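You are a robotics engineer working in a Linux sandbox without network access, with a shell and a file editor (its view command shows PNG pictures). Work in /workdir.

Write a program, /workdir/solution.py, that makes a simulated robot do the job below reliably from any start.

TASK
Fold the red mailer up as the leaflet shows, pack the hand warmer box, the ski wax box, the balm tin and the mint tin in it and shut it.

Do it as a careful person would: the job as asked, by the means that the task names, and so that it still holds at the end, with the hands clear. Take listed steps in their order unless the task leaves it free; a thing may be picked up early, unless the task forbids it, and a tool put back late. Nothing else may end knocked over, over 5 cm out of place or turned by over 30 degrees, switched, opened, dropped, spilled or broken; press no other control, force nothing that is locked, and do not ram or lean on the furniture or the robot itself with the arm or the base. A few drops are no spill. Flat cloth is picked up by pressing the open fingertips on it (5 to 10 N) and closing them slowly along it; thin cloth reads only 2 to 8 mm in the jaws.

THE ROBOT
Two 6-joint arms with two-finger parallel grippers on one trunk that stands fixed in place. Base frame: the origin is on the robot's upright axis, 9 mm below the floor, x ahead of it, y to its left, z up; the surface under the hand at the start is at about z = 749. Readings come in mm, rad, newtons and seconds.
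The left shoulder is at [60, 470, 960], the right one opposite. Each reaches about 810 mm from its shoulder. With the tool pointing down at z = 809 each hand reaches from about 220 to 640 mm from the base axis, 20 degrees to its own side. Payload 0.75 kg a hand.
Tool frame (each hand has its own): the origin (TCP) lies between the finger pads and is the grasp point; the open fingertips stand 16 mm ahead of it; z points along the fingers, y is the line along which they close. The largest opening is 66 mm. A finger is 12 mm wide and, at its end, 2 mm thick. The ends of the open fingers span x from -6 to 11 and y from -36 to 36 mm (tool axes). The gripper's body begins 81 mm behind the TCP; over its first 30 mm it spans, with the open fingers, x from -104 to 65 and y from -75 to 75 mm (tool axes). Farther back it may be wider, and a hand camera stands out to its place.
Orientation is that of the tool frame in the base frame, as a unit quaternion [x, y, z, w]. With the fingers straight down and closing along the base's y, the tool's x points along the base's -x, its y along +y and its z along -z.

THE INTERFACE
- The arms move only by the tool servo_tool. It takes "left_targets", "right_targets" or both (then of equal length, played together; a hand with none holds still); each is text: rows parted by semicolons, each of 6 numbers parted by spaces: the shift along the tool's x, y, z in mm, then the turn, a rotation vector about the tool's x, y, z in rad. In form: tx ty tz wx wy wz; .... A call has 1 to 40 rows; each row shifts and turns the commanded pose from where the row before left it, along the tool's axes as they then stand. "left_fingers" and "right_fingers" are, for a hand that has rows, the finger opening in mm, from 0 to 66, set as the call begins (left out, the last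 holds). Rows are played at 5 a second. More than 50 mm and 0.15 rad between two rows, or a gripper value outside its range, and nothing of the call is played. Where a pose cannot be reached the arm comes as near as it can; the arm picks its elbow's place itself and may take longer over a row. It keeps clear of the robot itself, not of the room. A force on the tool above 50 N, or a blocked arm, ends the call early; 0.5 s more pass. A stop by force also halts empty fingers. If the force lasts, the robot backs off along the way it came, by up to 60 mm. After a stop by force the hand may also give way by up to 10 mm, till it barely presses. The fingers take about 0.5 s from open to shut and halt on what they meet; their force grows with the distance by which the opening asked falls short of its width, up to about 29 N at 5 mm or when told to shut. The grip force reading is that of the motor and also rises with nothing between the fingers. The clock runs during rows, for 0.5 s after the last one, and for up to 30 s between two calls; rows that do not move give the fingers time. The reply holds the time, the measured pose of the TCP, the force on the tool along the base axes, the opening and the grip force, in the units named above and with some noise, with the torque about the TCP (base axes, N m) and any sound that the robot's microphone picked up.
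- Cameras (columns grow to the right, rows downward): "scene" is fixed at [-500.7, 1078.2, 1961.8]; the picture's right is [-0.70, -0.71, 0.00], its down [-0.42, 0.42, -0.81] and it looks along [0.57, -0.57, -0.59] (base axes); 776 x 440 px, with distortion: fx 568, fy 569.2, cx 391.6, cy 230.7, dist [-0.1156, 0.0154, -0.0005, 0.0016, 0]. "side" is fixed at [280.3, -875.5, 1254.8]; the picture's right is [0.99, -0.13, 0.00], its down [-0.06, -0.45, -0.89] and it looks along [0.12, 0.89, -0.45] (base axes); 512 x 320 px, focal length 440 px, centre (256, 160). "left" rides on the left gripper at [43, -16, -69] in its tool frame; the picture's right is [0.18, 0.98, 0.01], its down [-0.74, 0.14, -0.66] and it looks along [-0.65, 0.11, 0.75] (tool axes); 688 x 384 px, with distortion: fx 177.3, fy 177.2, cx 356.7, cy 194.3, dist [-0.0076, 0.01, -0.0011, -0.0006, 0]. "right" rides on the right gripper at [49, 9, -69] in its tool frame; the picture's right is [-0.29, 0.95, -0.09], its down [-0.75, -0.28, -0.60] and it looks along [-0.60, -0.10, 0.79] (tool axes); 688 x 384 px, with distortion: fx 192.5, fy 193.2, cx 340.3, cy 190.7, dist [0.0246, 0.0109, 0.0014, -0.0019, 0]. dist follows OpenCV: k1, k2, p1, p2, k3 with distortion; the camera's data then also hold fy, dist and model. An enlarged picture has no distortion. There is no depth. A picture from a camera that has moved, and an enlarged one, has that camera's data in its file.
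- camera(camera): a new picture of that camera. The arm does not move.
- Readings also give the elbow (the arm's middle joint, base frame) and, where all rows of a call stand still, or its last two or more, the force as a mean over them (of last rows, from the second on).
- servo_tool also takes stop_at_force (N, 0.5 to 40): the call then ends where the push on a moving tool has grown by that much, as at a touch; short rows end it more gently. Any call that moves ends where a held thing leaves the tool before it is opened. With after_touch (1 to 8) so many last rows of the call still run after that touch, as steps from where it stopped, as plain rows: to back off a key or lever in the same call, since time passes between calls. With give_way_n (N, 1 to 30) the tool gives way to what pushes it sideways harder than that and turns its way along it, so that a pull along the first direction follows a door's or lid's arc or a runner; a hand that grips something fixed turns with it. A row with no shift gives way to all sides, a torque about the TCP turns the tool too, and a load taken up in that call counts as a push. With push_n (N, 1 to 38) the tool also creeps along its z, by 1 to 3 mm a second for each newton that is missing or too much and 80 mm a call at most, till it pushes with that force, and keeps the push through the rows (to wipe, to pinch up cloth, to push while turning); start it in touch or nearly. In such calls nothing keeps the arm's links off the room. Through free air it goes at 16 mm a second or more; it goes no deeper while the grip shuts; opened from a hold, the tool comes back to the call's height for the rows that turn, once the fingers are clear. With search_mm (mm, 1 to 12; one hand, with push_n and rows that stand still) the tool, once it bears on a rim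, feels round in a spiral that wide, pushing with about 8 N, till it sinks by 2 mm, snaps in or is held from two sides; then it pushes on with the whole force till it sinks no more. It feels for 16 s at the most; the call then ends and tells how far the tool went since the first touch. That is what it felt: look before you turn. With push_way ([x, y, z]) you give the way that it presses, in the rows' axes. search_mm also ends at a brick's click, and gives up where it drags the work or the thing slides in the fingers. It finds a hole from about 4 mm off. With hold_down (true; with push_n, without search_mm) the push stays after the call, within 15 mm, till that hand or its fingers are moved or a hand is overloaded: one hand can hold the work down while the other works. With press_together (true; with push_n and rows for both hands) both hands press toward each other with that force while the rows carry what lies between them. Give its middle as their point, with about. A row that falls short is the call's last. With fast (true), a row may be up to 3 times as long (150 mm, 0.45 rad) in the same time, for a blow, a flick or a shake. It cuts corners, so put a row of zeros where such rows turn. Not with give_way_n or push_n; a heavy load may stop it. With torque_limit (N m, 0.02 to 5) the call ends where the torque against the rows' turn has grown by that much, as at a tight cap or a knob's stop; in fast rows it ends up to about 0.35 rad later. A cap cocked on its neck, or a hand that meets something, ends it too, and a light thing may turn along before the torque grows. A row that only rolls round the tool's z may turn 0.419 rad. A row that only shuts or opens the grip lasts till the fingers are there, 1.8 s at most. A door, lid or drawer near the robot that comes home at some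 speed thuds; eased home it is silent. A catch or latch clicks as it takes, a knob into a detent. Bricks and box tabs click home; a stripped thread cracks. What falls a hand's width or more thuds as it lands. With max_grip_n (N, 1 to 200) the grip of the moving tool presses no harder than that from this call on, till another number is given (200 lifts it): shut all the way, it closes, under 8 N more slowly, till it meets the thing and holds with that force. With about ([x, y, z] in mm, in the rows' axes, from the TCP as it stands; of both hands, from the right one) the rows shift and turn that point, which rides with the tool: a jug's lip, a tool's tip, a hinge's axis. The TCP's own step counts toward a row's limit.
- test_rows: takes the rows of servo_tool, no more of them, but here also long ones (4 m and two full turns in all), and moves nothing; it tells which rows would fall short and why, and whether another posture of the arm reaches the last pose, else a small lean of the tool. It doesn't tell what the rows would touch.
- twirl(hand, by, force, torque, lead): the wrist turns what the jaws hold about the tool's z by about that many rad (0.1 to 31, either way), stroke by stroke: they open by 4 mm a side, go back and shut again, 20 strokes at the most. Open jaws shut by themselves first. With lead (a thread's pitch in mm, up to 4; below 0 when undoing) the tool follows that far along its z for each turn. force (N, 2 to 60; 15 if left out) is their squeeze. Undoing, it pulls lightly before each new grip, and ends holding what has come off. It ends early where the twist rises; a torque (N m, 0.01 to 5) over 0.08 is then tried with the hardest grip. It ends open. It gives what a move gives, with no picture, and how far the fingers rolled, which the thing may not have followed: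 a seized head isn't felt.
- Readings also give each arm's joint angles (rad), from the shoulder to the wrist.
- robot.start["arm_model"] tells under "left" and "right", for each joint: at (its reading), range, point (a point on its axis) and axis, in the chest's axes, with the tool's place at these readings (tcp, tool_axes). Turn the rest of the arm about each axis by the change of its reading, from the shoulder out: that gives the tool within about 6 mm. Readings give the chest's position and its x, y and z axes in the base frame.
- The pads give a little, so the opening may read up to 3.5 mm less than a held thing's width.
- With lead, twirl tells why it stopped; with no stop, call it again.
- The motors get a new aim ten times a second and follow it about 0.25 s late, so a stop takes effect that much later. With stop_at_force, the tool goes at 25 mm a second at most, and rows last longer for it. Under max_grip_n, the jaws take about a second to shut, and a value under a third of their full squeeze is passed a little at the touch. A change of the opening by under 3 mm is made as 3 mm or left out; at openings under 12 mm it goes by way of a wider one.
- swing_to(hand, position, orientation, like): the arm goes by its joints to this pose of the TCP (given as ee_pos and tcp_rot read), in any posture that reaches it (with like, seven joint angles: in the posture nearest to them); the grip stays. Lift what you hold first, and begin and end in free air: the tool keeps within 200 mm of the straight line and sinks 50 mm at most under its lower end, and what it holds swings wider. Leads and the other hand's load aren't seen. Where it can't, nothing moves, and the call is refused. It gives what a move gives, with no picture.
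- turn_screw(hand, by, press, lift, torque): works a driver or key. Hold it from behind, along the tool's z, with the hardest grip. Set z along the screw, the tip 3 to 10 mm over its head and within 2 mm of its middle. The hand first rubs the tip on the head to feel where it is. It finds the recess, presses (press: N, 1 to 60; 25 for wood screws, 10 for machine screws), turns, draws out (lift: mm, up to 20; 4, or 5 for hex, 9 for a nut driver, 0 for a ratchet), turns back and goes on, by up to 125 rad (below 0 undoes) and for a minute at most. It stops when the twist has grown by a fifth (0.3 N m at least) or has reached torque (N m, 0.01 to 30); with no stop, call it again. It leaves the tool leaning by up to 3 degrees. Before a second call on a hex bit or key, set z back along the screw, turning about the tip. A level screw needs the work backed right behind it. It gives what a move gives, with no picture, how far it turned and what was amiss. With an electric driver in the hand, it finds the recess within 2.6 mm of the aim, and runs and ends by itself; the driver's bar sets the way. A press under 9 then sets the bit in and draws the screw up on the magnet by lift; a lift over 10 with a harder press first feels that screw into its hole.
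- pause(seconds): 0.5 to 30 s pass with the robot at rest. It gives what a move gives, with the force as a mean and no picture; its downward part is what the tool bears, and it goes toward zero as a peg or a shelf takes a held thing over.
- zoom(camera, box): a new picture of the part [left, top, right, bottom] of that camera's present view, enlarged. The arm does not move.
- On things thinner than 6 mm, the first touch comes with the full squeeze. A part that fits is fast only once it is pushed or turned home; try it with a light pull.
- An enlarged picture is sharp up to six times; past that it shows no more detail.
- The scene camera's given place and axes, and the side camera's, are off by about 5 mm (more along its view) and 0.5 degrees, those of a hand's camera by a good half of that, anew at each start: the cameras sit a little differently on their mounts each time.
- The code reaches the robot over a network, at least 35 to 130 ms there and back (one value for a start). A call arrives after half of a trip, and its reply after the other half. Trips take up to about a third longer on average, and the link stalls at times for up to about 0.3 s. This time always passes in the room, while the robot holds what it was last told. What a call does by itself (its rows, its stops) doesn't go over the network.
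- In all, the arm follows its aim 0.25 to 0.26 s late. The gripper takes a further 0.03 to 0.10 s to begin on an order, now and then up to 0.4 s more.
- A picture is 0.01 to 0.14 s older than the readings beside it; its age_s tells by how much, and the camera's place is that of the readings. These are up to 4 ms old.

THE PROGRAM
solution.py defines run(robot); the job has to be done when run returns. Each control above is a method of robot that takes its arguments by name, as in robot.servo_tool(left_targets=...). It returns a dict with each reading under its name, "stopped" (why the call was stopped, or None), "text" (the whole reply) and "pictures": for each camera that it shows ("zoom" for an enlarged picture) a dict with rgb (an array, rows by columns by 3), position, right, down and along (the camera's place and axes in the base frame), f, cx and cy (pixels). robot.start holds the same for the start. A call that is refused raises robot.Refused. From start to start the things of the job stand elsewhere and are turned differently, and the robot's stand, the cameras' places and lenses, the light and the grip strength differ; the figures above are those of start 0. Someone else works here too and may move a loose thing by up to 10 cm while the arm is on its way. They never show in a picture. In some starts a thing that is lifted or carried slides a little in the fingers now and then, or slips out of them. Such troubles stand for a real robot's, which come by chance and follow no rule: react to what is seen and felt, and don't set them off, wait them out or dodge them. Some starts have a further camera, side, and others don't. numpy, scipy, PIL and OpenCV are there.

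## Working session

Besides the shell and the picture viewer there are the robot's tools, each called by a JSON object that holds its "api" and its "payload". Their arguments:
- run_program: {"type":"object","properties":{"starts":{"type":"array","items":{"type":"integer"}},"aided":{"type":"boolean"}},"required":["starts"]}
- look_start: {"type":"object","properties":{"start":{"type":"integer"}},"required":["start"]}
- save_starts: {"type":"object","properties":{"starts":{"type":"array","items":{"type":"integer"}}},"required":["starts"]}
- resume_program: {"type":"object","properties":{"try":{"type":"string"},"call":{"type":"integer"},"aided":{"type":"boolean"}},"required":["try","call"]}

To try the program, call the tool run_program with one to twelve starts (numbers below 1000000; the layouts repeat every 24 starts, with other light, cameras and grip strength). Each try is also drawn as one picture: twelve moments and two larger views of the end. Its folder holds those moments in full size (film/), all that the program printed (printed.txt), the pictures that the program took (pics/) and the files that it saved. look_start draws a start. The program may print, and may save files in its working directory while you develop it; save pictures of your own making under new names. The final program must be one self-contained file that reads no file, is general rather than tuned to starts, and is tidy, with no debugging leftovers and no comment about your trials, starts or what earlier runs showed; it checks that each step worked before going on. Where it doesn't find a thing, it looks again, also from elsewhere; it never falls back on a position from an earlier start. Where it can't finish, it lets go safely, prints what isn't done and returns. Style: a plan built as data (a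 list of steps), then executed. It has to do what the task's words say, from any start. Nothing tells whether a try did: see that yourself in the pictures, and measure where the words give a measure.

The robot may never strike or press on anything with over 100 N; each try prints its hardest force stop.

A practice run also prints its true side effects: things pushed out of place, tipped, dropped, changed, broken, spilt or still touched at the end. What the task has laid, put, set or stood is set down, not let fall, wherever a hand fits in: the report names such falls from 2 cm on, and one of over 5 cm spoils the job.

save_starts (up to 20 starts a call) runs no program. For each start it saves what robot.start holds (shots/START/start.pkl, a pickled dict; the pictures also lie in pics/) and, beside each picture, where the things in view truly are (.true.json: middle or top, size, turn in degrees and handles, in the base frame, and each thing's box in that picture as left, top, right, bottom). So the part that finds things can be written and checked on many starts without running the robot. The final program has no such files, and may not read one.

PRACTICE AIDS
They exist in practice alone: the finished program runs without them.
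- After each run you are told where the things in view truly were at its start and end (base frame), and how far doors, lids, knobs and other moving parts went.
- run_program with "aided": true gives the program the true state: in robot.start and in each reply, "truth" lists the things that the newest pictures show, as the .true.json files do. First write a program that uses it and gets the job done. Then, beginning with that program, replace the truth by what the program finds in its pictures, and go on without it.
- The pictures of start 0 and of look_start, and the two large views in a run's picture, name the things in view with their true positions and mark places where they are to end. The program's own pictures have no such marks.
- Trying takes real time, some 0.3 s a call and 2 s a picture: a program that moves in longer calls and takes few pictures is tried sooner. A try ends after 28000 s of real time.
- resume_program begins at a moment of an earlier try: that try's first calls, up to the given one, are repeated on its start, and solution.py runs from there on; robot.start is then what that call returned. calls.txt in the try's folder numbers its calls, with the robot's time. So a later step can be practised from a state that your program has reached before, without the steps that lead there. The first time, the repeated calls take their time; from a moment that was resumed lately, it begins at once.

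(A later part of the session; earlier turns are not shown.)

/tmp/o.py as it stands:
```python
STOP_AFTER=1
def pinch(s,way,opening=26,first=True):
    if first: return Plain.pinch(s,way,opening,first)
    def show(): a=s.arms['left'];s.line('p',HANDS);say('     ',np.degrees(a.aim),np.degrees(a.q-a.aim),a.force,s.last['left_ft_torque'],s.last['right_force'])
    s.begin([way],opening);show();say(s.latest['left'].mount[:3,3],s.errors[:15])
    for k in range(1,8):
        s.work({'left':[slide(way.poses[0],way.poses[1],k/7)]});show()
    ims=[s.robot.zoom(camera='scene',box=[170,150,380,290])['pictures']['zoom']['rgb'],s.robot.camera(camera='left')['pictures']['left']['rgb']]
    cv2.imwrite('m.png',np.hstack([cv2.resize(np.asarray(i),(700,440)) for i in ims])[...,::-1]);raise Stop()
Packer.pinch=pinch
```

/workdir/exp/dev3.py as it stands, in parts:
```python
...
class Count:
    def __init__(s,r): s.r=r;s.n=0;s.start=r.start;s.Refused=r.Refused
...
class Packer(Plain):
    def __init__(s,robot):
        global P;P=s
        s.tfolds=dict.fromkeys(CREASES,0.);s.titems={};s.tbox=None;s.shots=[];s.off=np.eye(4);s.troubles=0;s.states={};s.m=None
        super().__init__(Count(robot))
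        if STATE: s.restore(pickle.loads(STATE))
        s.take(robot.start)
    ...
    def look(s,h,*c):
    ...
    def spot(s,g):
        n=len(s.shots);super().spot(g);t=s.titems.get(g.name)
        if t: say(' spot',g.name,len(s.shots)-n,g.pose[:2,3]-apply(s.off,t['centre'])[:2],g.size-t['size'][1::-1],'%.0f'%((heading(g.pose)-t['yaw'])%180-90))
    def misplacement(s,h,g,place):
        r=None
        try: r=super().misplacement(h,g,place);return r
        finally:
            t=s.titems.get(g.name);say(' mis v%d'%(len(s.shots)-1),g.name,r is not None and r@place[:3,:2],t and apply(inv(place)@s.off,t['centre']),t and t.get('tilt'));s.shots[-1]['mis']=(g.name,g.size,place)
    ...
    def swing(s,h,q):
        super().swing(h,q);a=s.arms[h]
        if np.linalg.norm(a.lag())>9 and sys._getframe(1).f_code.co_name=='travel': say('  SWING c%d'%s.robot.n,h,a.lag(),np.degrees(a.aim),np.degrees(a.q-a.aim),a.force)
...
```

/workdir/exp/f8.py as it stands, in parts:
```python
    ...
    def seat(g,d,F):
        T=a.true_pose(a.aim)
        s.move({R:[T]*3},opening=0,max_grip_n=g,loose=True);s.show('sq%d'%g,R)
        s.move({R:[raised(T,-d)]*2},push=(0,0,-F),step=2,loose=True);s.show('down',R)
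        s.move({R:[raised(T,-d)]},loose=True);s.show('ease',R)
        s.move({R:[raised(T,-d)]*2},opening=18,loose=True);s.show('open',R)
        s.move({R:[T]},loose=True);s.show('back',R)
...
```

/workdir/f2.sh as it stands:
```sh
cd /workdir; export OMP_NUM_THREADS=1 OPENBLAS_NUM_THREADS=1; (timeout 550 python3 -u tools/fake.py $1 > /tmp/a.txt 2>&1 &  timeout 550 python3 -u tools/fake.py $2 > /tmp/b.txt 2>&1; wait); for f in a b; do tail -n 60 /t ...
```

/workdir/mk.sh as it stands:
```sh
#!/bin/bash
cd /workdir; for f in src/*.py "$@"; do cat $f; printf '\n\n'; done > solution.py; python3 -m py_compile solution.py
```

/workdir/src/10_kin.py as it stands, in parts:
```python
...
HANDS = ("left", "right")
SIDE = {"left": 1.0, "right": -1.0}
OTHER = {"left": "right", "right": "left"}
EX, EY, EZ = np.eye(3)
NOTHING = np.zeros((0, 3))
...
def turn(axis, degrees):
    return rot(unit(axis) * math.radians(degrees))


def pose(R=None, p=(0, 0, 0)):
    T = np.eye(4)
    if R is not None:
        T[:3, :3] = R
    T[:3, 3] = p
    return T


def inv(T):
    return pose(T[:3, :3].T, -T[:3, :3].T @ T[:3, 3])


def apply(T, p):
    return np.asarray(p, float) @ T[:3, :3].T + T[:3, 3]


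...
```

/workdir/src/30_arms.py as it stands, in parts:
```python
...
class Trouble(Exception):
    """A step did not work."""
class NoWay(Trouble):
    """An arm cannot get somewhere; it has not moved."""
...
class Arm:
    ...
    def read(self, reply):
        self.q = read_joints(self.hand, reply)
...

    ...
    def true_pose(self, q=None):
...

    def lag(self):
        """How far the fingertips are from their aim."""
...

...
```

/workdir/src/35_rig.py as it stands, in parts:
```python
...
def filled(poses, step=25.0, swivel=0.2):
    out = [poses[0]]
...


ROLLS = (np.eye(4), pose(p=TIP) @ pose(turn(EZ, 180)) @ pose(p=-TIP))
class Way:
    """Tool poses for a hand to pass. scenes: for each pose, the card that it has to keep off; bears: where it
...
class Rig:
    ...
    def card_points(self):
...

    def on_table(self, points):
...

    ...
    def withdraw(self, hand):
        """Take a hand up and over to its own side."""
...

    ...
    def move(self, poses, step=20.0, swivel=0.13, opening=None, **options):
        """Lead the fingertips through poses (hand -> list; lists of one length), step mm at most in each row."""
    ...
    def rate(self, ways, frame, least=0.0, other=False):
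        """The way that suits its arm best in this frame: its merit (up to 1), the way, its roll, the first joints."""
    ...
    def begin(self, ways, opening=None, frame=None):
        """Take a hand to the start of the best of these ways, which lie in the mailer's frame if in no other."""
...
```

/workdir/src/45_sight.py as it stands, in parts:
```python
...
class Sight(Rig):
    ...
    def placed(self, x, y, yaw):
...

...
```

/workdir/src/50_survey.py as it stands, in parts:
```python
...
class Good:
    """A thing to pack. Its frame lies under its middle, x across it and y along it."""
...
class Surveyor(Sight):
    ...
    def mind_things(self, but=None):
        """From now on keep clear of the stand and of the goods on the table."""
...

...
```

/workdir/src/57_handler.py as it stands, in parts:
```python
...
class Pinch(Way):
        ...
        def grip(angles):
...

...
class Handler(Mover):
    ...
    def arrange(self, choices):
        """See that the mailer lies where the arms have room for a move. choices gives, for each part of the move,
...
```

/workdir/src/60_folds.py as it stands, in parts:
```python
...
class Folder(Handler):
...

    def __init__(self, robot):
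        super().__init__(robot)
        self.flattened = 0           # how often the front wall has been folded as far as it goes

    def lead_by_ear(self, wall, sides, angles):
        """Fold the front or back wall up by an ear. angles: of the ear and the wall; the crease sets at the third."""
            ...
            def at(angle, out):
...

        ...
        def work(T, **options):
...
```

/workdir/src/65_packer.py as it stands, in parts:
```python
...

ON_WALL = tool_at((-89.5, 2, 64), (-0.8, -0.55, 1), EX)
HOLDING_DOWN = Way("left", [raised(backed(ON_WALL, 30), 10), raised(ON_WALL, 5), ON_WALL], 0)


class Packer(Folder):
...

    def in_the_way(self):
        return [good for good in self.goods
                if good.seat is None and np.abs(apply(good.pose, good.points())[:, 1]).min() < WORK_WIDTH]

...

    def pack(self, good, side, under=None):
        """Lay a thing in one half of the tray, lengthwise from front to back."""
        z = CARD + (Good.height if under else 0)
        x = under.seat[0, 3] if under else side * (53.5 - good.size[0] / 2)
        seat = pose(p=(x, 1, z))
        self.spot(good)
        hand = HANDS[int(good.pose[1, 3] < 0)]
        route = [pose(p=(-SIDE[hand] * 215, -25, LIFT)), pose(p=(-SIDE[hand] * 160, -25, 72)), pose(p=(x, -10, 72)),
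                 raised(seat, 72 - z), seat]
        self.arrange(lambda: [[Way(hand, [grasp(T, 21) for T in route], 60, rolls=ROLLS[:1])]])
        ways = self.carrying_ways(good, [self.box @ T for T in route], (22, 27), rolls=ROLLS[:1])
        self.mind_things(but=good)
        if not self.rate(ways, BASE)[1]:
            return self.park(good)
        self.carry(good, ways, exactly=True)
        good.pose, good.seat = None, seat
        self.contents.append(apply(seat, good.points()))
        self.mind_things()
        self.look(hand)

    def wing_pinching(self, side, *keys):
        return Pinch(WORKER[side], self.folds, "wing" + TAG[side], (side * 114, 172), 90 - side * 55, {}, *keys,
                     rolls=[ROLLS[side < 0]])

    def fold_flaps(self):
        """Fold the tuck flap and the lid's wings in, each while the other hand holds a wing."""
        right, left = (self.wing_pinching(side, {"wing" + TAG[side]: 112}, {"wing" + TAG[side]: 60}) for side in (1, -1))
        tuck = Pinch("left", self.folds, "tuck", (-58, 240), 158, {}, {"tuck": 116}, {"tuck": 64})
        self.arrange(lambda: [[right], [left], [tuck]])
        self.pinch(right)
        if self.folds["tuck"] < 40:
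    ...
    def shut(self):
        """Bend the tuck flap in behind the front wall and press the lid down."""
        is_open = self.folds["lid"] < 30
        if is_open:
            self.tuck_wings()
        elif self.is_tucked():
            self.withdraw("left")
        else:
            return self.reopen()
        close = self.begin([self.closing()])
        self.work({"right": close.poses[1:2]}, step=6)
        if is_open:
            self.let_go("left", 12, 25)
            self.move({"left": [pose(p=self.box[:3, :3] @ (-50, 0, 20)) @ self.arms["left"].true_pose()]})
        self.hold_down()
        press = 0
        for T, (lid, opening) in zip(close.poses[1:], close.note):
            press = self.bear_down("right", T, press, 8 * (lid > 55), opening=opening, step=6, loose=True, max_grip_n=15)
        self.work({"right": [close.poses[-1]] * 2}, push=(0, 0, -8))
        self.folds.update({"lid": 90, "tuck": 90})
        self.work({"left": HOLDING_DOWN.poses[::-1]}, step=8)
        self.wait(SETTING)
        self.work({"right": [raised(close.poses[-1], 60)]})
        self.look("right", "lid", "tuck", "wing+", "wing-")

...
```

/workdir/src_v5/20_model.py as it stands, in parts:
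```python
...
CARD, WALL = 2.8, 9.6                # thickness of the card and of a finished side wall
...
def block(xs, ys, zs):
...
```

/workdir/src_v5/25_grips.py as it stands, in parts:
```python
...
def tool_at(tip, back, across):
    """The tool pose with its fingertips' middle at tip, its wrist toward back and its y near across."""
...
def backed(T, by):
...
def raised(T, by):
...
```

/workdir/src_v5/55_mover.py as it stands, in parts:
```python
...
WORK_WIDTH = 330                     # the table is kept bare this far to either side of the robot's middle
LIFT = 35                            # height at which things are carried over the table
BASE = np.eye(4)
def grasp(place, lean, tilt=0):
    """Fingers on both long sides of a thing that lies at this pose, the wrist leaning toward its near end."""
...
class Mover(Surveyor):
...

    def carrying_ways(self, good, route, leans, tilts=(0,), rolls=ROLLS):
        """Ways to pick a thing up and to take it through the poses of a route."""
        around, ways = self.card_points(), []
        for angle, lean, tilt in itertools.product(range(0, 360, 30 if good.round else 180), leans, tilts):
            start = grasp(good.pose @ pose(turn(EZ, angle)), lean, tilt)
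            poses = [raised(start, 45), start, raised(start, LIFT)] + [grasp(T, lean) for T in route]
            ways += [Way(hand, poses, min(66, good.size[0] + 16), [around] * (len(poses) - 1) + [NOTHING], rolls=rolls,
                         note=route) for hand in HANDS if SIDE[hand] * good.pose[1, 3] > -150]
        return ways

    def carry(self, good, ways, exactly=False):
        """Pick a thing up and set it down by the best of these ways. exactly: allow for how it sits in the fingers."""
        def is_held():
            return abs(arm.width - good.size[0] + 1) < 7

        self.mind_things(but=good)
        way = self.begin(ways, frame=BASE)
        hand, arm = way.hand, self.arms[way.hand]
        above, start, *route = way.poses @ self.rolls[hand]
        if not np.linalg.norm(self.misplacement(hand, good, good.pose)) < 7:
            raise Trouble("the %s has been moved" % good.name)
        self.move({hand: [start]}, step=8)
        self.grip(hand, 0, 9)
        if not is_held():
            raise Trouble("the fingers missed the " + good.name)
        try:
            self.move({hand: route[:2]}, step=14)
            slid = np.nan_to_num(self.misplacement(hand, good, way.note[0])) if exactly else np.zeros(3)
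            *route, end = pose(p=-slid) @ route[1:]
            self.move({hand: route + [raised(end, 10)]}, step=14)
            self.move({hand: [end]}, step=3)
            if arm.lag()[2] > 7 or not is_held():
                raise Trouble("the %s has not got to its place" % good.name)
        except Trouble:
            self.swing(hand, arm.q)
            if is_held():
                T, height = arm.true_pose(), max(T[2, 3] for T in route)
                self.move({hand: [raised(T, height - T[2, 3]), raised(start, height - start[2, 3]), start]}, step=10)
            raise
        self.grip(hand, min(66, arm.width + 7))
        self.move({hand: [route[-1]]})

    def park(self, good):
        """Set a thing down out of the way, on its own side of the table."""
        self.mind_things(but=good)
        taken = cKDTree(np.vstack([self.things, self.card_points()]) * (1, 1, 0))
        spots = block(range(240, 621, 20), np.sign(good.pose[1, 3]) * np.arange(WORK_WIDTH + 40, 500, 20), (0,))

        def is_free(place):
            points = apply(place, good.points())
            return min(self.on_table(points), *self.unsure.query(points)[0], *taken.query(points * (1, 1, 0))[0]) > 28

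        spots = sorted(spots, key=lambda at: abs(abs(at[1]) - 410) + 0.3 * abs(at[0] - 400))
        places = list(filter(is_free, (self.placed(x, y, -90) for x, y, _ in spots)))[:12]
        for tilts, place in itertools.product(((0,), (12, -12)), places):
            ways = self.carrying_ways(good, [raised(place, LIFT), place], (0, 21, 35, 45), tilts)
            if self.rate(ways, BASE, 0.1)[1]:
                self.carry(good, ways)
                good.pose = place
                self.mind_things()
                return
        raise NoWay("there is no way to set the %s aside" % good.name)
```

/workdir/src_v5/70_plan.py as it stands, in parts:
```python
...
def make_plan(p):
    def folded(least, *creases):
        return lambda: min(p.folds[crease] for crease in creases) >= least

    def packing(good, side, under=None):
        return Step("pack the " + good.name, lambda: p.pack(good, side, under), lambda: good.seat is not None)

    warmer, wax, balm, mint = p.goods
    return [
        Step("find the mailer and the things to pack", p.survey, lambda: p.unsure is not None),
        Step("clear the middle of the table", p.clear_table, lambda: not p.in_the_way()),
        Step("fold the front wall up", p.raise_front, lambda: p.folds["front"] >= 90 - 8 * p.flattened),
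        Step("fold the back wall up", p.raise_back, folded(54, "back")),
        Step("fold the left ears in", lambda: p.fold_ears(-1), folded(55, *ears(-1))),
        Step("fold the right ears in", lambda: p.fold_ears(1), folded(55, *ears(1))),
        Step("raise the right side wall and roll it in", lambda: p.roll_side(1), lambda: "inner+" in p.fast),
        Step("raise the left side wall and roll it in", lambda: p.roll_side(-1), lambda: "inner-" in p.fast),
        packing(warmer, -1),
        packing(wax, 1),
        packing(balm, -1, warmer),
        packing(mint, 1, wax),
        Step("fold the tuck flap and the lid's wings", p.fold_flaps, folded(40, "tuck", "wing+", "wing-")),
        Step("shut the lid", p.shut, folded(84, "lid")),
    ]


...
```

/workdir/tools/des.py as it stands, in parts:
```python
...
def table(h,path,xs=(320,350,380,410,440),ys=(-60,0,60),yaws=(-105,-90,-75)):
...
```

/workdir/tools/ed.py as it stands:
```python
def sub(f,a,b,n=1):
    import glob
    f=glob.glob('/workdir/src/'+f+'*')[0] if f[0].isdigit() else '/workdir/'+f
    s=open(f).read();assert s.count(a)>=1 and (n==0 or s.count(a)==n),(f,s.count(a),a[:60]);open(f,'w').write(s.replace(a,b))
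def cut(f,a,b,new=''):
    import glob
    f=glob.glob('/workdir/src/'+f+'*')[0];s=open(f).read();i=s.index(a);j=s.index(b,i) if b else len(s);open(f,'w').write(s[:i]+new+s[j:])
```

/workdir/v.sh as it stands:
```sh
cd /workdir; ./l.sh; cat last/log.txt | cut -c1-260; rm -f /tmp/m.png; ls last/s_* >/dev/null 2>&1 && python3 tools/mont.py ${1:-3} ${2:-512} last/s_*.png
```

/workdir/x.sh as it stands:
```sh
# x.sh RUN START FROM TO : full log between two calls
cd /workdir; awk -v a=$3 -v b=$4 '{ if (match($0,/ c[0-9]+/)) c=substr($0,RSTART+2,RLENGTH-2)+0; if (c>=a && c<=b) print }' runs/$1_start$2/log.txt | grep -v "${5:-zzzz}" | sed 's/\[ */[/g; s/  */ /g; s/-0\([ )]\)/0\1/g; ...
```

```bash
cd /workdir; rm -rf src_v6; cp -r src src_v6; grep -h "^# shut" runs/07[12]_start*/log.txt | cut -c1-130
cat > /tmp/e.py <<'E'
exec(open('/workdir/tools/ed.py').read())
sub('65','''ON_WALL = tool_at((-89.5, 2, 64), (-0.8, -0.55, 1), EX)
HOLDING_DOWN = Way("left", [raised(backed(ON_WALL, 30), 10), raised(ON_WALL, 5), ON_WALL], 0)
''','''ON_WALL = tool_at((-92.5, 0, 62), turn(EZ, 40) @ turn(EY, 29) @ -EX, EZ)      # a finger lies flat on the left wall
HOLDING_DOWN = Way("left", [raised(backed(ON_WALL, 30), 10), raised(ON_WALL, 9), ON_WALL], 0)
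''')
cut('55','    def carrying_ways','    def park','''    def carrying_ways(self, good, route, leans, tilts=(0,), rolls=ROLLS):
        """Ways to pick a thing up and to take it through the poses of a route."""
        around, ways = self.card_points(), []
        for angle, lean, tilt in itertools.product(range(0, 360, 30 if good.round else 180), leans, tilts):
            start = grasp(good.pose @ pose(turn(EZ, angle)), lean, tilt)
            first, *rest = [grasp(T, lean) for T in route]
            poses = [raised(start, 45), start] + filled([raised(start, LIFT), first], 60, 0.4) + rest
            scenes = [around] * (len(poses) - len(rest)) + [around if T[2, 3] > self.table + LIFT else NOTHING for T in route[1:]]
            ways += [Way(hand, poses, min(66, good.size[0] + 16), scenes, rolls=rolls, note=route)
                     for hand in HANDS if SIDE[hand] * good.pose[1, 3] > -150]
        return ways

    def carry(self, good, way, exactly=False):
        """Pick a thing up and set it down. exactly: allow for how it sits in the fingers."""
        def is_held():
            return abs(arm.width - good.size[0] + 1) < 7

        hand, arm = way.hand, self.arms[way.hand]
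        self.mind_things(but=good)
        self.withdraw(OTHER[hand])
        self.begin([way], frame=BASE)
        (_, start, *lift), route = np.split(way.poses @ self.rolls[hand], [-len(way.note)])
        if not np.linalg.norm(self.misplacement(hand, good, good.pose)) < 7:
            raise Trouble("the %s has been moved" % good.name)
        self.move({hand: [start]}, step=8)
        self.grip(hand, 0, 9)
        if not is_held():
            raise Trouble("the fingers missed the " + good.name)
        try:
            self.move({hand: lift + [route[0]]}, step=14)
            slid = np.nan_to_num(self.misplacement(hand, good, way.note[0])) if exactly else np.zeros(3)
            *route, end = pose(p=-slid) @ route
            self.move({hand: route}, step=14)
            self.move({hand: [end]}, step=3)
            if arm.lag()[2] > 7 or not is_held():
                raise Trouble("the %s has not got to its place" % good.name)
        except Trouble:
            self.swing(hand, arm.q)
            if is_held():
                T, height = arm.true_pose(), max(T[2, 3] for T in route)
                self.move({hand: [raised(T, height - T[2, 3]), raised(start, height - start[2, 3]), start]}, step=10)
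            raise
        self.grip(hand, min(66, arm.width + 7))
        self.move({hand: [raised(end, max(T[2, 3] for T in route) - end[2, 3])]})

''')
E
python3 /tmp/e.py; cat tools/st.py | head -80; cat tools/fake.py
```

```text
# shut c934 t1622 v137:2 cpu1 (451 -39 -109) d0,-3,1 lid=92 tuck=90 w+=90 w-=92
# shut c1087 t1860 v150:2 cpu1 (474 -52 -101) d1,-1,0 lid=92 tuck=90 w+=90 w-=92/89
# shut c910 t1559 v136:2 cpu1 (462 -34 -105) d1,0,0 lid=92 tuck=90 w+=90 w-=92
# shut c903 t1619 v135:2 cpu4 (445 -84 -105) d-2,2,1 lid=45 tuck=62/70 w+=83/88 i-=90/84 w-=86
# shut c984 t1763 v141:2 cpu1 (448 -82 -105) d-1,0,1 lid=80 tuck=91/97 w+=90 w-=92
# shut c1010 t1808 v143:2 cpu1 (445 -84 -105) d-1,-1,1 lid=82 tuck=94 w+=90 w-=90
# shut c1043 t1865 v145:4 cpu6 (444 -87 -105) d-1,0,0 lid=82 tuck=94 w+=91 i-=90/84 w-=90
# shut c1071 t1919 v149:2 cpu1 (441 -89 -104) d-1,-1,0 lid=82 tuck=87/96 w+=91 w-=89
# shut c1096 t1963 v151:2 cpu1 (440 -91 -104) d-1,0,0 lid=83 tuck=90/96 w+=91 w-=89
# shut c1003 t1742 v145:2 cpu1 (438 -30 -110) d1,0,0 lid=92/81 tuck=90/97 w+=90 w-=92/89
# shut c878 t1565 v130:2 cpu1 (450 -64 -113) d3,-3,-1 lid=89 tuck=90 w+=90 i-=90/84 w-=92/89
# shut c961 t1717 v138:3 cpu4 (456 -59 -111) d0,0,0 lid=92 tuck=90 w+=90 i-=90/84 w-=92/89
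# shut c1193 t2074 v189:2 cpu1 (450 -51 -116) d1,4,0 lid=92 tuck=90 w+=90 i-=90/84 w-=92/89
# shut c886 t1532 v134:2 cpu1 (440 -111 -118) d2,-1,-1 lid=83/91 tuck=90 w+=90 w-=92/89
# shut c919 t1594 v136:4 cpu8 (438 -112 -118) d2,-3,-1 lid=85/92 tuck=89 w+=90 i-=90/85 w-=91
# shut c870 t1587 v132:2 cpu1 (451 -58 -110) d-3,0,1 lid=86/91 tuck=90 w+=90 w-=92
# shut c992 t1735 v147:2 cpu1 (436 -53 -110) d0,1,0 lid=92 tuck=90 w+=90 i-=90/84 w-=92/89
"from st import *; P=state('062_start3',649)  -> offline Packer with the saved state (src as it is now)"
import glob,pickle,types,sys
exec(''.join(open(f).read()+'\n\n' for f in sorted(glob.glob('/workdir/src/*.py'))),globals())
np.set_printoptions(precision=1,suppress=True,linewidth=200)
def state(run,call=None):
    D=pickle.load(open('/workdir/runs/%s/states.pkl'%run,'rb'));d=pickle.loads(D[max(k for k in D if call is None or k<=call)])
    st=pickle.load(open('/workdir/runs/%s/shots.pkl'%run,'rb'))['start']
    P=Packer(types.SimpleNamespace(start=st))
    for g,v in zip(P.goods,d.pop('goods')): g.__dict__.update(v)
    for h,v in d.pop('arms').items(): P.arms[h].__dict__.update(v)
    P.__dict__.update(d);P.unsure=cKDTree(P.unsure)
    if len(P.stand) and not P.screens: P.screens=[P.stand[[1,16,494,509]]]
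    return P
class Got(Exception): pass
def parts(P,f,*a):
    "the ways that a move hands to arrange"
    def grab(ch): raise Got(ch())
    P.arrange=grab
    try: f(*a)
    except Got as g: return g.args[0]
    finally: del P.arrange
def why(P,way,box=None):
    box=P.box if box is None else box;arm=P.arms[way.hand]
    for r,roll in enumerate(way.rolls):
        for room,q in arm.postures(box@way.dense@roll):
            if room<-25: continue
            path=arm.follow(box@way.poses@roll,q)[0]
            print(' ',way.hand,'roll',r,'room %.0f'%room,'gaps',[round(P.clearance(way.hand,at,way.opening,np.vstack([apply(box,s),P.things]),False,False)) for at,s in zip(path,way.scenes)])
def limits(P,way,box=None):
    "which limit is the tightest along a way"
    box=P.box if box is None else box;arm=P.arms[way.hand];out=[]
    for r,roll in enumerate(way.rolls):
        for room,q in arm.postures(box@way.dense@roll):
            if room<-30: continue
            L=[]
            for k,T in enumerate(box@way.dense@roll):
                q,spare=arm.readings_for(T,q);m=np.degrees(np.minimum(q-JOINT_LOW,JOINT_HIGH-q))
                L+=[((spare-3)/1.5,'reach',k),(m.min(),'j%d'%m.argmin(),k),(math.degrees(abs(q[4]))*1.2-6,'sing',k),(2*arm.off_platform(q),'plat',k)]
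            b={}
            for v,n,k in sorted(L): b.setdefault(n,(v,k))
            out.append('r%d '%r+' '.join('%s %.0f@%d'%(n,*v) for n,v in list(b.items())[:3]))
    return way.hand[0]+' n%d '%len(way.dense)+' | '.join(out)
def shots(run,idx,P=None):
    "views of a run, judged and screened as they were"
    S=pickle.load(open('/workdir/runs/%s/shots.pkl'%run,'rb'));P=P or state(run);V=[]
    for i in idx:
        sh=S['shots'][i];P.adopt(sh['x'])
        for h,(q,w) in sh['arms'].items(): P.arms[h].q,P.arms[h].width=q,w
        v=View({**sh['pic'],'rgb':cv2.imdecode(sh['png'],-1)},P.arms[sh['hand']]);P.screen(v);v.judge(*S['redness'][sh['hand']]);v.sh=sh;V.append(v)
    return P,V
def xtrue(v):
    x=v.sh['x'].copy();T=v.sh['off']@v.sh['tbox'];x[:3]=*T[:2,3],heading(T);x[FOLDS]=[v.sh['tfolds'][c] for c in CREASES];return x
def draw(P,V,x,cols=3,w=500,what='rgb'):
    ims=[]
    for v in V:
        poses=P.seen_poses(v,x);_,_,px,out=v.contour(poses);m=v.silhouette(poses);ys,xs=np.nonzero(m)
        im=(v.rgb*(0.5+0.5*v.clear[...,None]) if what=='rgb' else np.dstack([v.evidence*127+128]*3)).astype(np.uint8);im=cv2.resize(im,None,fx=4,fy=4,interpolation=cv2.INTER_CUBIC)
        if len(px):
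            wrong=(v.sample(v.evidence,px[:,None]+out[:,None]*[[-2],[2]])*vec(-1,1)>0.5).any(-1);off=v.edges(px,out,2)
            for p,wr,o in zip(px,wrong,off): cv2.circle(im,tuple(((p+.5)*4).astype(int).tolist()),2,(0,0,255) if wr else (0,255,0) if abs(o)<1.5 else (255,255,0),-1)
        c=int(xs.min()+xs.max())*2,int(ys.min()+ys.max())*2;r=int(max(np.ptp(xs),np.ptp(ys)*4/3))*2+50
        im=cv2.getRectSubPix(im,(2*r,r*3//2),c);ims.append(cv2.resize(im,(w,w*3//4),interpolation=cv2.INTER_AREA))
    ims+=[ims[0]*0]*(-len(ims)%cols);cv2.imwrite('/tmp/m.png',np.vstack([np.hstack(ims[i:i+cols]) for i in range(0,len(ims),cols)])[...,::-1])
def gaps(way,folds,skip=()):
    "nearest panels along a way, per roll"
    ps=panel_poses(folds)
    for r,roll in enumerate(way.rolls):
        L=sorted((hand_gap(T@roll,way.opening,apply(ps[n],CARD_POINTS[n])).min()-1.4,n,k) for k,T in enumerate(way.poses) for n in PANELS if n not in skip);b={}
        for v,n,k in L: b.setdefault(n,(v,k))
        print('  roll',r,', '.join('%s %.0f@%d'%(n,*v) for n,v in list(b.items())[:4]))
def bestplace(P,ps,n=1500,c=(420,-40,-100),s=(40,70,20)):
    "the placement with the most joint room"
    def m(at,least):
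        w=99
        for ways in ps:
            if w>least: w=min(w,max(r for way in ways for roll in way.rolls for r,_ in P.arms[way.hand].postures(P.placed(*at)@way.dense@roll,least)))
        return w
    b=(-60,vec(*c));rng=np.random.default_rng(0)
    for k in range(n):
        at=rng.normal(c,s) if k<n/2 else rng.normal(b[1],vec(*s)/6);v=m(at,b[0])
"""Kinematic stand-in for the robot: runs the plan on recorded maps. usage: fake.py START"""
exec(open('/workdir/tools/load.py').read())
import traceback
class Fake:
    class Refused(Exception): pass
    def __init__(s,p): s.q={h:p.arms[h].q for h in HANDS};s.w={h:66. for h in HANDS};s.t=0
    def reply(s,**k):
        r=dict(stopped=None,text='click')
        for h in HANDS:
            g=-SIDE[h];r[h+'_joint angles']=np.insert(s.q[h]*[g,1,1,g,1,g],2,0);r[h+'_gripper_width']=s.w[h];r[h+'_force']=[0,0,0]
        return r
    pause=reply
    def swing_to(s,hand,position,orientation,like):
        s.q[hand]=read_joints(hand,{hand+'_joint angles':like});s.t+=3;return s.reply()
    def servo_tool(s,**k):
        for h in HANDS:
            if h+'_targets' in k:
                s.q[h]=P.arms[h].aim;s.t+=.5+.2*k[h+'_targets'].count(';');s.w[h]=k.get(h+'_fingers',s.w[h])
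                if k.get('max_grip_n')==11: s.w[h]=60
                if k.get(h+'_fingers')==0:
                    f=sys._getframe()
                    while f:
                        n=f.f_code.co_name;L=f.f_locals
                        if n=='travel': break
                        w={'carry':lambda:L['good'].size[0]-1,'pinch':lambda:L['way'].thick-.8,'clamp':lambda:8.5,'crease_strip':lambda:2,'shift':lambda:8.5,'seat_tab':lambda:8.5}.get(n)
                        if w: s.w[h]=w();break
                        f=f.f_back
        return s.reply()
def setup(n):
    global P
    rec=sorted(glob.glob(f'/workdir/runs/05[5-9]_start{n}')+glob.glob(f'/workdir/runs/0[6-9]?_start{n}'));T=truth(n)
    if rec: P,V=load(rec[0],upto=30);V=V[:22:2]+V[22:30];P.find_goods(V);P.map_table(V)
    else:
        P,V=load('/workdir/runs/055_start17',upto=30);m=T['red mailer'];P.box=P.placed(*m['centre'][:2],m['yaw']);P.edge=P.placed(min(240,*[T[g.name]['centre'][0]-50 for g in P.goods]),0,0);P.unsure=cKDTree([(0,0,0)])
        l=T.get('leaflet',dict(centre=(680,330),yaw=-90));foot=P.placed(*l['centre'][:2],l['yaw']+90)@pose(p=(-72,-228,0));board=block((0,),range(-10,471,16),range(0,300,18));P.stand=apply(foot,np.vstack([board+0.5*board[:,2:]*EX,block(range(0,220,10),(-10,),(3,))]))
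    for g in P.goods: t=T[g.name];g.pose=P.placed(*t['centre'][:2],t['yaw']+90);g.size=vec(*t['size'][1::-1])
    P.mind_things();P.robot=Fake(P)
    def look(h,*a): P.withdraw(OTHER[h]);P.withdraw(h)
    P.look=look;P.spot=lambda g:look('left');P.glance=lambda *a:None;P.misplacement=lambda *a:np.zeros(3)
    sh=P.shift;P.shift=lambda goal:(print('   shift',goal[:2,3].round(),round(heading(goal))),sh(goal))
    ar=P.arrange
    cr=P.crank;P.crank=lambda w:(print('   crank',w.note[0],w.hand),cr(w))
    fo=P.fold
    def fold(w,*a,**k):
        if w.route: print(' leg',w.hand[0],list(w.folds),round(heading(P.box@w.route[-1])),end='')
        f=dict(P.folds);fo(w,*a,**k)
    P.fold=fold
    def arrange(parts):
        try: r=ar(parts)
        except NoWay: print([why(w,P.box) for w in parts()]);raise
        m=[10*P.rate(w,P.box,-1)[0] for w in parts()];print('%s'%np.round(m),[why(w,P.box) for w in parts()] if min(m)<2 else '',end=' ');return r
    P.arrange=arrange
    return P
def why(ways,box):
    o=[]
    for w in ways:
        arm=P.arms[w.hand]
        for i,roll in enumerate(w.rolls):
            room,q=max(arm.postures(box@w.dense@roll),key=lambda a:a[0]);path=arm.follow(box@w.poses@roll,q)[0]
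            c=[P.clearance(w.hand,at,w.opening,np.vstack([apply(box,sc),P.things]),False,False) for at,sc in zip(path,w.scenes)]
            o+=['%s%d room %.0f gap %.0f@%d'%(w.hand[0],i,room,min(c),np.argmin(c))]
    return ', '.join(o)
def step(name,*a):
    t=time.time()
    try: getattr(P,name)(*a);print(name,[getattr(x,'name',x) for x in a],'ok t=%d cpu=%d'%(P.robot.t,time.time()-t))
    except Trouble as e: print(name,'FAIL',e,[(f.name,f.lineno) for f in traceback.extract_tb(e.__traceback__)][1:]);sys.exit()
if __name__=='__main__':
    setup(int(sys.argv[1]))
    step('clear_table');print([g.pose[:2,3].round() for g in P.goods])
    while not P.flattened:
        step('raise_front')
        if P.folds['front']==60: P.folds['front']=47
    P.folds['front']=86
    if len(sys.argv)>2: sys.exit()
    while P.folds['back']<70: step('raise_back');P.folds['back']={60:47,78:73}.get(P.folds['back'],0)
    for sd in (-1,1): step('fold_ears',sd)
    for sd in (1,1,-1,-1): step('roll_side',sd)
    G=P.goods
    for a in ((G[0],-1),(G[1],1),(G[2],-1,G[0]),(G[3],1,G[1])):
        while a[0].seat is None: step('pack',*a)
    step('fold_flaps');P.folds['tuck']=56;step('shut')
```

```bash
cd /workdir; for s in 0 10 3 4 7 8 11; do echo == $s; grep -B9 -m2 "^# shut" runs/072_start$s/log.txt | grep "shut c" | cut -c1-100 | tr -s ' ' | tr '\n' ';'; echo; done
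```

```text
== 0
 shut c884 r 1,0,-1 w60.3 d25,8,-6 tilt2 lid=48 tuck=70;# shut c903 t1619 v135:2 cpu4 (445 -84 -105) d-2,2,1 lid=45 tuck=62/70 w+=83/88 i-=90/84 w-=86; shut c968 r 2,5,3 w59.4 ; shut c969 r 2,5,3 w59.4 ; shut c970 r 2,5,3 w59.4 ; shut c971 r 1,7,10 w58.8 d3,-2,1 ; shut c972 r 1,7,10 w59.0 d3,-2,1 ; shut c973 l 0,0,-1 w0.0 d4,-3,1 w-=89; shut c975 r 1,2,-2 w59.5 ;# shut c984 t1763 v141:2 cpu1 (448 -82 -105) d-1,0,1 lid=80 tuck=91/97 w+=90 w-=92;
== 10
 shut c984 r 0,0,0 w41.2 tuck=102; shut c985 r 0,4,0 w60.7 lid=79 tuck=99; shut c986 r 1,5,5 w60.5 lid=81 tuck=97; shut c987 r 0,5,5 w60.4 ; shut c988 r 0,4,4 w60.3 ; shut c989 r -2,6,11 w60.2 ; shut c990 r -2,6,11 w60.2 ; shut c991 l 0,0,-1 w0.0 ; shut c993 r -2,3,-2 w60.3 ;# shut c1003 t1742 v145:2 cpu1 (438 -30 -110) d1,0,0 lid=92/81 tuck=90/97 w+=90 w-=92/89;
== 3
 shut c938 r -2,0,3 w38.6 d4,-2,-1 tuck=103; shut c939 r -1,-1,3 w38.6 d4,-2,-1 lid=72; shut c940 r 0,0,2 w39.0 d4,-2,-1 ; shut c941 r 3,6,-3 w60.8 d4,-2,-1 lid=80 tuck=98; shut c942 r 3,7,-2 w60.8 d4,-2,-1 lid=85 tuck=94 w-=90; shut c943 r 4,7,-1 w60.5 d4,-2,-1 lid=91 tuck=88; shut c944 r 4,7,-1 w60.5 d4,-2,-1 ; shut c945 l 0,1,-1 w0.0 d4,-2,-1 ; shut c947 r 2,3,-1 w60.1 d4,-2,-1 ;# shut c961 t1717 v138:3 cpu4 (456 -59 -111) d0,0,0 lid=92 tuck=90 w+=90 i-=90/84 w-=92/89;
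== 4
 shut c1177 r 5,4,-6 w60.8 d1,14,5 F=89 lid=89 tuck=90; shut c1178 r 4,5,-1 w60.5 d1,14,5 lid=91 tuck=88; shut c1179 r 4,5,5 w60.1 d1,14,5 ; shut c1180 r 4,5,5 w59.7 d1,14,5 ; shut c1181 r 4,5,5 w59.7 d1,14,5 ; shut c1182 l 1,1,-1 w0.0 d3,13,5 ; shut c1184 r 1,1,-2 w60.5 d3,14,5 ;# shut c1193 t2074 v189:2 cpu1 (450 -51 -116) d1,4,0 lid=92 tuck=90 w+=90 i-=90/84 w-=92/89;
== 7
 shut c856 r 1,9,2 w61.0 lid=83 tuck=96; shut c857 r 1,9,6 w60.2 lid=85 tuck=94 w-=89; shut c858 r 2,8,0 w60.5 lid=91 tuck=88; shut c859 l 1,0,0 w0.0 w+=89; shut c861 r 2,2,-4 w59.9 d-2,3,0 ;# shut c870 t1587 v132:2 cpu1 (451 -58 -110) d-3,0,1 lid=86/91 tuck=90 w+=90 w-=92;
== 8
 shut c975 r 0,-1,2 w37.8 d0,-3,-3 lid=72 tuck=103; shut c976 r 1,2,1 w41.0 d0,-3,-3 ; shut c977 r 1,2,0 w60.1 lid=79 tuck=99; shut c978 r 1,1,0 w60.1 lid=85 tuck=94 w+=89; shut c979 r 1,2,0 w60.1 lid=91 tuck=88; shut c980 r 2,2,-1 w60.1 ; shut c981 l 0,1,-2 w0.0 ; shut c983 r 0,1,1 w60.1 d-3,0,-2 ;# shut c992 t1735 v147:2 cpu1 (436 -53 -110) d0,1,0 lid=92 tuck=90 w+=90 i-=90/84 w-=92/89;
== 11
 shut c862 r 1,1,-2 w40.7 d4,-5,-2 lid=76 tuck=100; shut c863 r 1,2,-2 w60.1 d5,-2,-1 lid=81 tuck=97; shut c864 r 1,2,-1 w60.1 d5,-2,0 lid=87 tuck=93 w+=89; shut c865 r 1,3,1 w59.6 d5,-2,0 lid=91 tuck=88; shut c866 r 2,3,0 w59.6 d5,-2,0 ; shut c867 l 0,0,-2 w0.0 d5,-1,-1 ; shut c869 r 0,4,-2 w59.8 d4,0,-1 ;# shut c878 t1565 v130:2 cpu1 (450 -64 -113) d3,-3,-1 lid=89 tuck=90 w+=90 i-=90/84 w-=92/89;
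```

```bash
cd /workdir; for s in 10 0; do echo == $s; grep "moved hand\|moved ski\|^# " runs/072_start$s/log.txt | awk '/roll_strip/{n++} n>=2' | sed 's/hand warmer box/HW/; s/\[[^]]*\]//' | tr -s ' ' | cut -c1-70 | head -70 | tr '\n' ';'; done
```

```text
== 10
# roll_strip c646 t1134 v94:3 cpu4 (392 -20 -98) d1,2,0 F=89 B=90 fe+=; moved HW 1.0 0 in box [-435.2 -0.6 8.4]; moved HW 1.0 0 in box [-438.9 26.2 8.4];# recover c660 t1155 v99:2 cpu1 (392 -20 -98) d1,2,0 ; moved HW -8.0 1 in box [-215.9 -23.3 42.4]; moved HW -8.0 1 in box [-26.3 0.3 18.4]; moved HW -8.0 0 in box [-26.4 1.3 11.4];# pack c690 t1202 v106:2 cpu1 (390 -18 -98) d-1,1,0 ; moved ski wax box 172.0 0 in box [215.5 -24.2 45.4]; moved ski wax box 172.0 0 in box [30.8 3.3 22.4]; moved ski wax box 172.0 0 in box [31.8 3.5 11.4]; moved HW -5.0 0 in box [-30.3 -0.2 11.4];# pack c717 t1247 v111:2 cpu1 (390 -20 -99) d1,1,0 ;# pack c743 t1291 v116:2 cpu1 (390 -20 -99) d1,1,0 ;# pack c784 t1359 v123:2 cpu1 (391 -20 -98) d0,2,0 ; moved HW 5.0 0 in box [-31. 0.1 11.4]; moved ski wax box -178.0 0 in box [31.2 3.9 11.4];# shift c803 t1394 v126:2 cpu1 (317 27 -89) d-2,0,0 ; moved HW -3.0 0 in box [-31.2 0.7 11.4]; moved ski wax box 175.0 0 in box [31.6 5.3 11.4]; moved HW 0.0 1 in box [-30.1 1. 11.4]; moved ski wax box 178.0 1 in box [31.9 4.1 11.4]; moved HW 2.0 0 in box [-31. 0.5 11.4]; moved ski wax box 179.0 0 in box [31.9 4.6 11.4];# recover c835 t1446 v129:2 cpu1 (326 27 -91) d0,3,0 ;# recover c881 t1523 v132:3 cpu3 (326 26 -90) d1,1,-1 tuck=57 w-=-13;# fold_flaps c914 t1589 v136:2 cpu1 (331 27 -90) d-1,3,0 tuck=67/58 w+; moved HW 4.0 0 in box [-31. 0.5 11.4]; moved HW -20.0 0 in box [-31. -1.2 11.4]; moved ski wax box 158.0 0 in box [32.1 3.8 11.4];# shift c932 t1623 v139:2 cpu1 (419 -31 -114) d1,3,0 tuck=58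; moved HW -17.0 0 in box [-32.2 -2.1 11.4]; moved ski wax box 160.0 0 in box [30.9 2.7 11.4];# shift c950 t1654 v142:2 cpu1 (436 -31 -111) d0,2,-1 ; moved HW -16.0 0 in box [-31.3 -1.8 11.4]; moved ski wax box 161.0 0 in box [31.5 4. 12.4];# shut c1003 t1742 v145:2 cpu1 (438 -30 -110) d1,0,0 lid=92/81 tuck=90;== 0
# roll_strip c647 t1174 v100:3 cpu4 (398 -27 -98) d-1,0,0 F=90 B=90 fe; moved HW -7.0 1 in box [213.3 -30.2 47.4]; moved HW -7.0 1 in box [-28.5 2.5 26.4]; moved HW -7.0 1 in box [-27.5 2.7 15.4]; moved HW -7.0 0 in box [-27.5 2.7 12.4];# pack c670 t1214 v106:2 cpu1 (397 -28 -98) d0,-1,0 i-=90/84; moved ski wax box -180.0 0 in box [370.2 168.4 8.4]; moved HW -8.0 0 in box [-27.6 1.7 12.4]; moved ski wax box -7.0 1 in box [222.6 -18.4 46.4]; moved ski wax box -7.0 1 in box [39.5 6.3 25.4]; moved ski wax box -7.0 1 in box [39.4 7.2 14.4]; moved ski wax box -7.0 0 in box [37.4 7.3 11.4];# pack c695 t1258 v111:2 cpu1 (390 -25 -98) d0,-2,0 i-=90/84;# pack c721 t1301 v116:2 cpu1 (393 -25 -98) d0,1,1 i-=90/84;# pack c762 t1369 v123:2 cpu1 (394 -25 -98) d0,1,1 i-=90/84; moved HW 3.0 0 in box [-25.9 1.9 12.4]; moved ski wax box 3.0 0 in box [38.3 6.7 11.4];# shift c780 t1400 v126:2 cpu1 (347 -9 -88) d1,0,0 ;# fold_flaps c820 t1484 v129:2 cpu1 (348 -9 -88) d1,-1,0 tuck=58 w+=57; moved HW -20.0 0 in box [-26.4 1.2 12.4]; moved ski wax box -21.0 0 in box [38.2 6.8 11.4];# shift c839 t1519 v132:2 cpu1 (454 -71 -112) d0,0,0 ; moved HW -20.0 2 in box [-26. 0.3 12.4]; moved ski wax box -21.0 2 in box [38.2 6.8 11.4]; moved HW -13.0 0 in box [-26.9 0. 12.4]; moved ski wax box -14.0 0 in box [37.7 6. 11.4]; moved HW -14.0 2 in box [-25. 0.1 12.4]; moved ski wax box -15.0 2 in box [39.8 6.2 10.4]; moved HW -9.0 0 in box [-19.6 -0.1 12.4]; moved ski wax box -13.0 0 in box [47.9 6.6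 11.4];# shut c903 t1619 v135:2 cpu4 (445 -84 -105) d-2,2,1 lid=45 tuck=62/70;# reopen c930 t1673 v138:2 cpu1 (446 -86 -105) d0,0,1 lid=4 tuck=56 w+; moved HW -9.0 0 in box [-18.9 -2.7 12.4]; moved ski wax box -13.0 0 in box [48.5 3.8 11.4]; moved HW -10.0 0 in box [-19.1 -2. 12.4];# shut c984 t1763 v141:2 cpu1 (448 -82 -105) d-1,0,1 lid=80 tuck=91/97; moved HW -9.0 0 in box [-19.1 -2. 12.4];# shut c1010 t1808 v143:2 cpu1 (445 -84 -105) d-1,-1,1 lid=82 tuck=94 ; moved HW -9.0 0 in box [-20.1 -1.9 12.4]; moved ski wax box -13.0 0 in box [48.5 3.8 11.4];# shut c1043 t1865 v145:4 cpu6 (444 -87 -105) d-1,0,0 lid=82 tuck=94 w; moved ski wax box -13.0 0 in box [48.3 4.8 11.4];# shut c1071 t1919 v149:2 cpu1 (441 -89 -104) d-1,-1,0 lid=82 tuck=87/; moved ski wax box -13.0 0 in box [48.3 4.8 11.4];# shut c1096 t1963 v151:2 cpu1 (440 -91 -104) d-1,0,0 lid=83 tuck=90/9;
```

```bash
cd /workdir; grep -n "ON_WALL =" src/65*; grep -n "def carry" -A3 src/55*
cat > /tmp/e.py <<'E'
exec(open('/workdir/tools/ed.py').read())
cut('55','    def park',None,'''    def set_down(self, good, spots):
        """Carry a thing to the first of these spots on the table that is free and within reach."""
        self.mind_things(but=good)
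        taken = cKDTree(np.vstack([self.things, self.card_points()]) * (1, 1, 0))

        def is_free(place):
            points = apply(place, good.points())
            return min(self.on_table(points), *self.unsure.query(points)[0], *taken.query(points * (1, 1, 0))[0]) > 28

        places = list(filter(is_free, (self.placed(x, y, -90) for x, y, _ in spots)))[:12]
        for tilts, place in itertools.product(((0,), (12, -12)), places):
            way = self.rate(self.carrying_ways(good, [raised(place, LIFT), raised(place, 10), place], (0, 21, 35, 45), tilts),
                            BASE, 0.1)[1]
            if way:
                self.carry(good, way)
                good.pose = place
                self.mind_things()
                return
        raise NoWay("there is no way to move the " + good.name)

    def park(self, good):
        """Set a thing down out of the way, on its own side of the table."""
        spots = block(range(240, 621, 20), np.sign(good.pose[1, 3]) * np.arange(WORK_WIDTH + 40, 500, 20), (0,))
        self.set_down(good, sorted(spots, key=lambda at: abs(abs(at[1]) - 410) + 0.3 * abs(at[0] - 420) + 2 * max(0, 330 - at[0])))

    def fetch(self, good):
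        """Set a thing down where it is easier to pick up."""
        spots = block(range(340, 481, 20), np.sign(good.pose[1, 3]) * np.arange(200, 420, 20), (0,))
        spots = spots[np.linalg.norm((spots - good.pose[:3, 3])[:, :2], axis=1) > 30]
        self.set_down(good, sorted(spots, key=lambda at: abs(abs(at[1]) - 280) + abs(at[0] - 410)))
''')
cut('65','    def pack(','    def wing_pinching','''    def pack(self, good, side, under=None):
        """Lay a thing in one half of the tray, lengthwise from front to back. A long one is slid against the back
        wall, so that the tuck flap has room in front of it."""
        self.spot(good)
        if np.all(np.abs(apply(inv(self.box), good.pose[:3, 3])[:2]) < (80, 45)):
            return self.note_packed(good, inv(self.box) @ good.pose)
        rear = 52 - good.size[1] / 2
        x, y, z = (under.seat[0, 3], 6, CARD + Good.height) if under else (side * (53.5 - good.size[0] / 2), rear, CARD)
        hand, down = HANDS[int(good.pose[1, 3] < 0)], min(y, max(0.5, rear - 7))
        route = [pose(p=at) for at in ((-SIDE[hand] * 215, -25, LIFT), (-SIDE[hand] * 160, -25, 72), (x, -10, 72),
                                       (x, down, 72), (x, down, z + 8), (x, y, z + 3), (x, y, z))]
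        self.arrange(lambda: [[Way(hand, [grasp(T, 21) for T in route], 60, rolls=ROLLS[:1])]])
        self.mind_things(but=good)
        way = self.rate(self.carrying_ways(good, self.box @ route, (22, 27), rolls=ROLLS[:1]), BASE)[1]
        if way is None:
            return self.fetch(good)
        self.carry(good, way, exactly=True)
        self.note_packed(good, route[-1])
        self.look(hand)
        if np.linalg.norm((self.box @ good.seat - way.note[-1])[:3, 3]) > 15:
            good.pose, good.seat = raised(way.note[-1], -z), None
            self.contents.pop()
            raise Trouble("the mailer has moved while the %s was put in" % good.name)

    def note_packed(self, good, seat):
        good.pose, good.seat = None, seat
        self.contents.append(apply(seat, good.points()))
        self.mind_things()

''')
sub('65','''        self.folds.update({"lid": 90, "tuck": 90})
        self.work({"left": HOLDING_DOWN.poses[::-1]}, step=8)
''','''        short = self.arms["right"].lag()[2]
        self.pressed_home = short < 7
        self.folds.update({"lid": 91 if self.pressed_home else 91 - short, "tuck": 90})
        self.work({"left": HOLDING_DOWN.poses[::-1]}, step=8)
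''')
sub('65','''    def in_the_way(self):''','''    def __init__(self, robot):
        super().__init__(robot)
        self.pressed_home = False    # whether the lid was felt to go right down

    def in_the_way(self):''')
sub('70','''p.shut, folded(84, "lid")),''','''p.shut, lambda: p.pressed_home and p.folds["lid"] > 78),''')
E
python3 /tmp/e.py; echo "STOP_AFTER=7" > /tmp/o.py; ./mk.sh exp/dev3.py /tmp/o.py; ./f2.sh 9 5 | cut -c1-2600
```

```text
3:ON_WALL = tool_at((-92.5, 0, 62), turn(EZ, 40) @ turn(EY, 29) @ -EX, EZ)      # a finger lies flat on the left wall
17:    def carrying_ways(self, good, route, leans, tilts=(0,), rolls=ROLLS):
18-        """Ways to pick a thing up and to take it through the poses of a route."""
19-        around, ways = self.card_points(), []
20-        for angle, lean, tilt in itertools.product(range(0, 360, 30 if good.round else 180), leans, tilts):
--
29:    def carry(self, good, way, exactly=False):
30-        """Pick a thing up and set it down. exactly: allow for how it sits in the fingers."""
31-        def is_held():
32-            return abs(arm.width - good.size[0] + 1) < 7
clear_table [] ok t=71 cpu=1;[array([ 360., -410.]), array([420., 490.]), array([ 500., -410.]), array([420., 410.])];   shift [394. -28.] -95;   crank back ear+ left; leg l ['back ear+'] 28   crank tuck left; leg l ['tuck'] -10 leg l ['tuck'] -39 leg r ['back ear+'] -95[8.]     crank front ear+ right;raise_front [] ok t=193 cpu=11;   shift [424. -23.] -71; leg r ['back ear+'] -71[8.]  raise_front [] ok t=235 cpu=1;   shift [431.  -3.] -62; leg r ['front'] -62[5.]  raise_front [] ok t=270 cpu=4;   shift [380. -57.] -109; leg r ['front'] -109[7.]  raise_back [] ok t=302 cpu=1;   shift [393. -28.] -95; leg r ['front'] -95[6.]  raise_back [] ok t=339 cpu=10;[9. 9.]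  fold_ears [-1] ok t=378 cpu=0;[10. 10.]  fold_ears [1] ok t=412 cpu=0;   shift [410. -12.] -78; leg r ['front'] -78[ 6. 10.]  roll_side [1] ok t=463 cpu=3;[7. 9.]  roll_side [1] ok t=520 cpu=0;   shift [397. -21.] -102; leg l ['front'] -102[6. 9.]  roll_side [-1] ok t=581 cpu=4;[ 7. 10.]  roll_side [-1] ok t=633 cpu=0;   shift [394. -30.] -92; leg r [] -92[8.]  pack ['hand warmer box', -1] ok t=681 cpu=1;   shift [386.   5.] -102; leg r [] -102[8.]  pack ['ski wax box', 1] ok t=714 cpu=1;[8.]  pack ['ski wax box', 1] ok t=749 cpu=0;   shift [395. -27.] -96; leg r [] -96[9.]  pack ['balm tin', -1, 'hand warmer box'] ok t=796 cpu=1;   shift [393.   3.] -98; leg r [] -98[8.]  pack ['mint tin', 1, 'ski wax box'] ok t=849 cpu=1;[ 9.  8. 10.]  fold_flaps [] ok t=916 cpu=0;   shift [446. -45.] -110; leg r [] -110[ 8. 10. 10.  9.]  shut [] ok t=1012 cpu=5;
clear_table [] ok t=68 cpu=1;[array([ 540., -410.]), array([420., 410.]), array([320., 410.]), array([ 420., -410.])];   crank front ear- left;raise_front [] ok t=87 cpu=0;   shift [412. -33.] -113; leg l ['front ear-'] -100 leg l ['front ear-'] -113[8.]  raise_front [] ok t=136 cpu=1;   shift [430. -26.] -110; leg l ['front'] -110[5.]  raise_front [] ok t=178 cpu=4;   shift [377. -76.] -91; leg r ['front'] -91[8.]     crank back ear+ right;raise_back [] ok t=207 cpu=2;   shift [381. -35.] -112; leg r ['front'] -112[8.]  raise_back [] ok t=239 cpu=1;   shift [394. -23.] -96; leg r ['front'] -96[6.]  raise_back [] ok t=276 cpu=12;[10. 10.]  fold_ears [-1] ok t=315 cpu=0;[10. 10.]  fold_ears [1] ok t=349 cpu=0;   shift [406. -28.] -85; leg r ['front'] -85[ 6. 10.]  roll_side [1] ok t=394 cpu=3;[10.  9.]  roll_side [1] ok t=444 cpu=0;   shift [396. -17.] -100; leg r ['front'] -100[ 6. 10.]  roll_side [-1] ok t=502 cpu=4;[10. 10.]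  roll_side [-1] ok t=548 cpu=0;[6.]  pack ['hand warmer box', -1] ok t=574 cpu=0;   shift [387.   4.] -103; leg l [] -103[8.]  pack ['ski wax box', 1] ok t=618 cpu=1;[9.]  pack ['balm tin', -1, 'hand warmer box'] ok t=646 cpu=0;   shift [395. -25.] -96; leg l [] -96[10.]  pack ['mint tin', 1, 'ski wax box'] ok t=688 cpu=0;[ 7.  5. 10.]  fold_flaps [] ok t=755 cpu=1;   shift [459. -46.] -111; leg r [] -111[ 8. 10. 10.  9.]  shut [] ok t=848 cpu=6;
```

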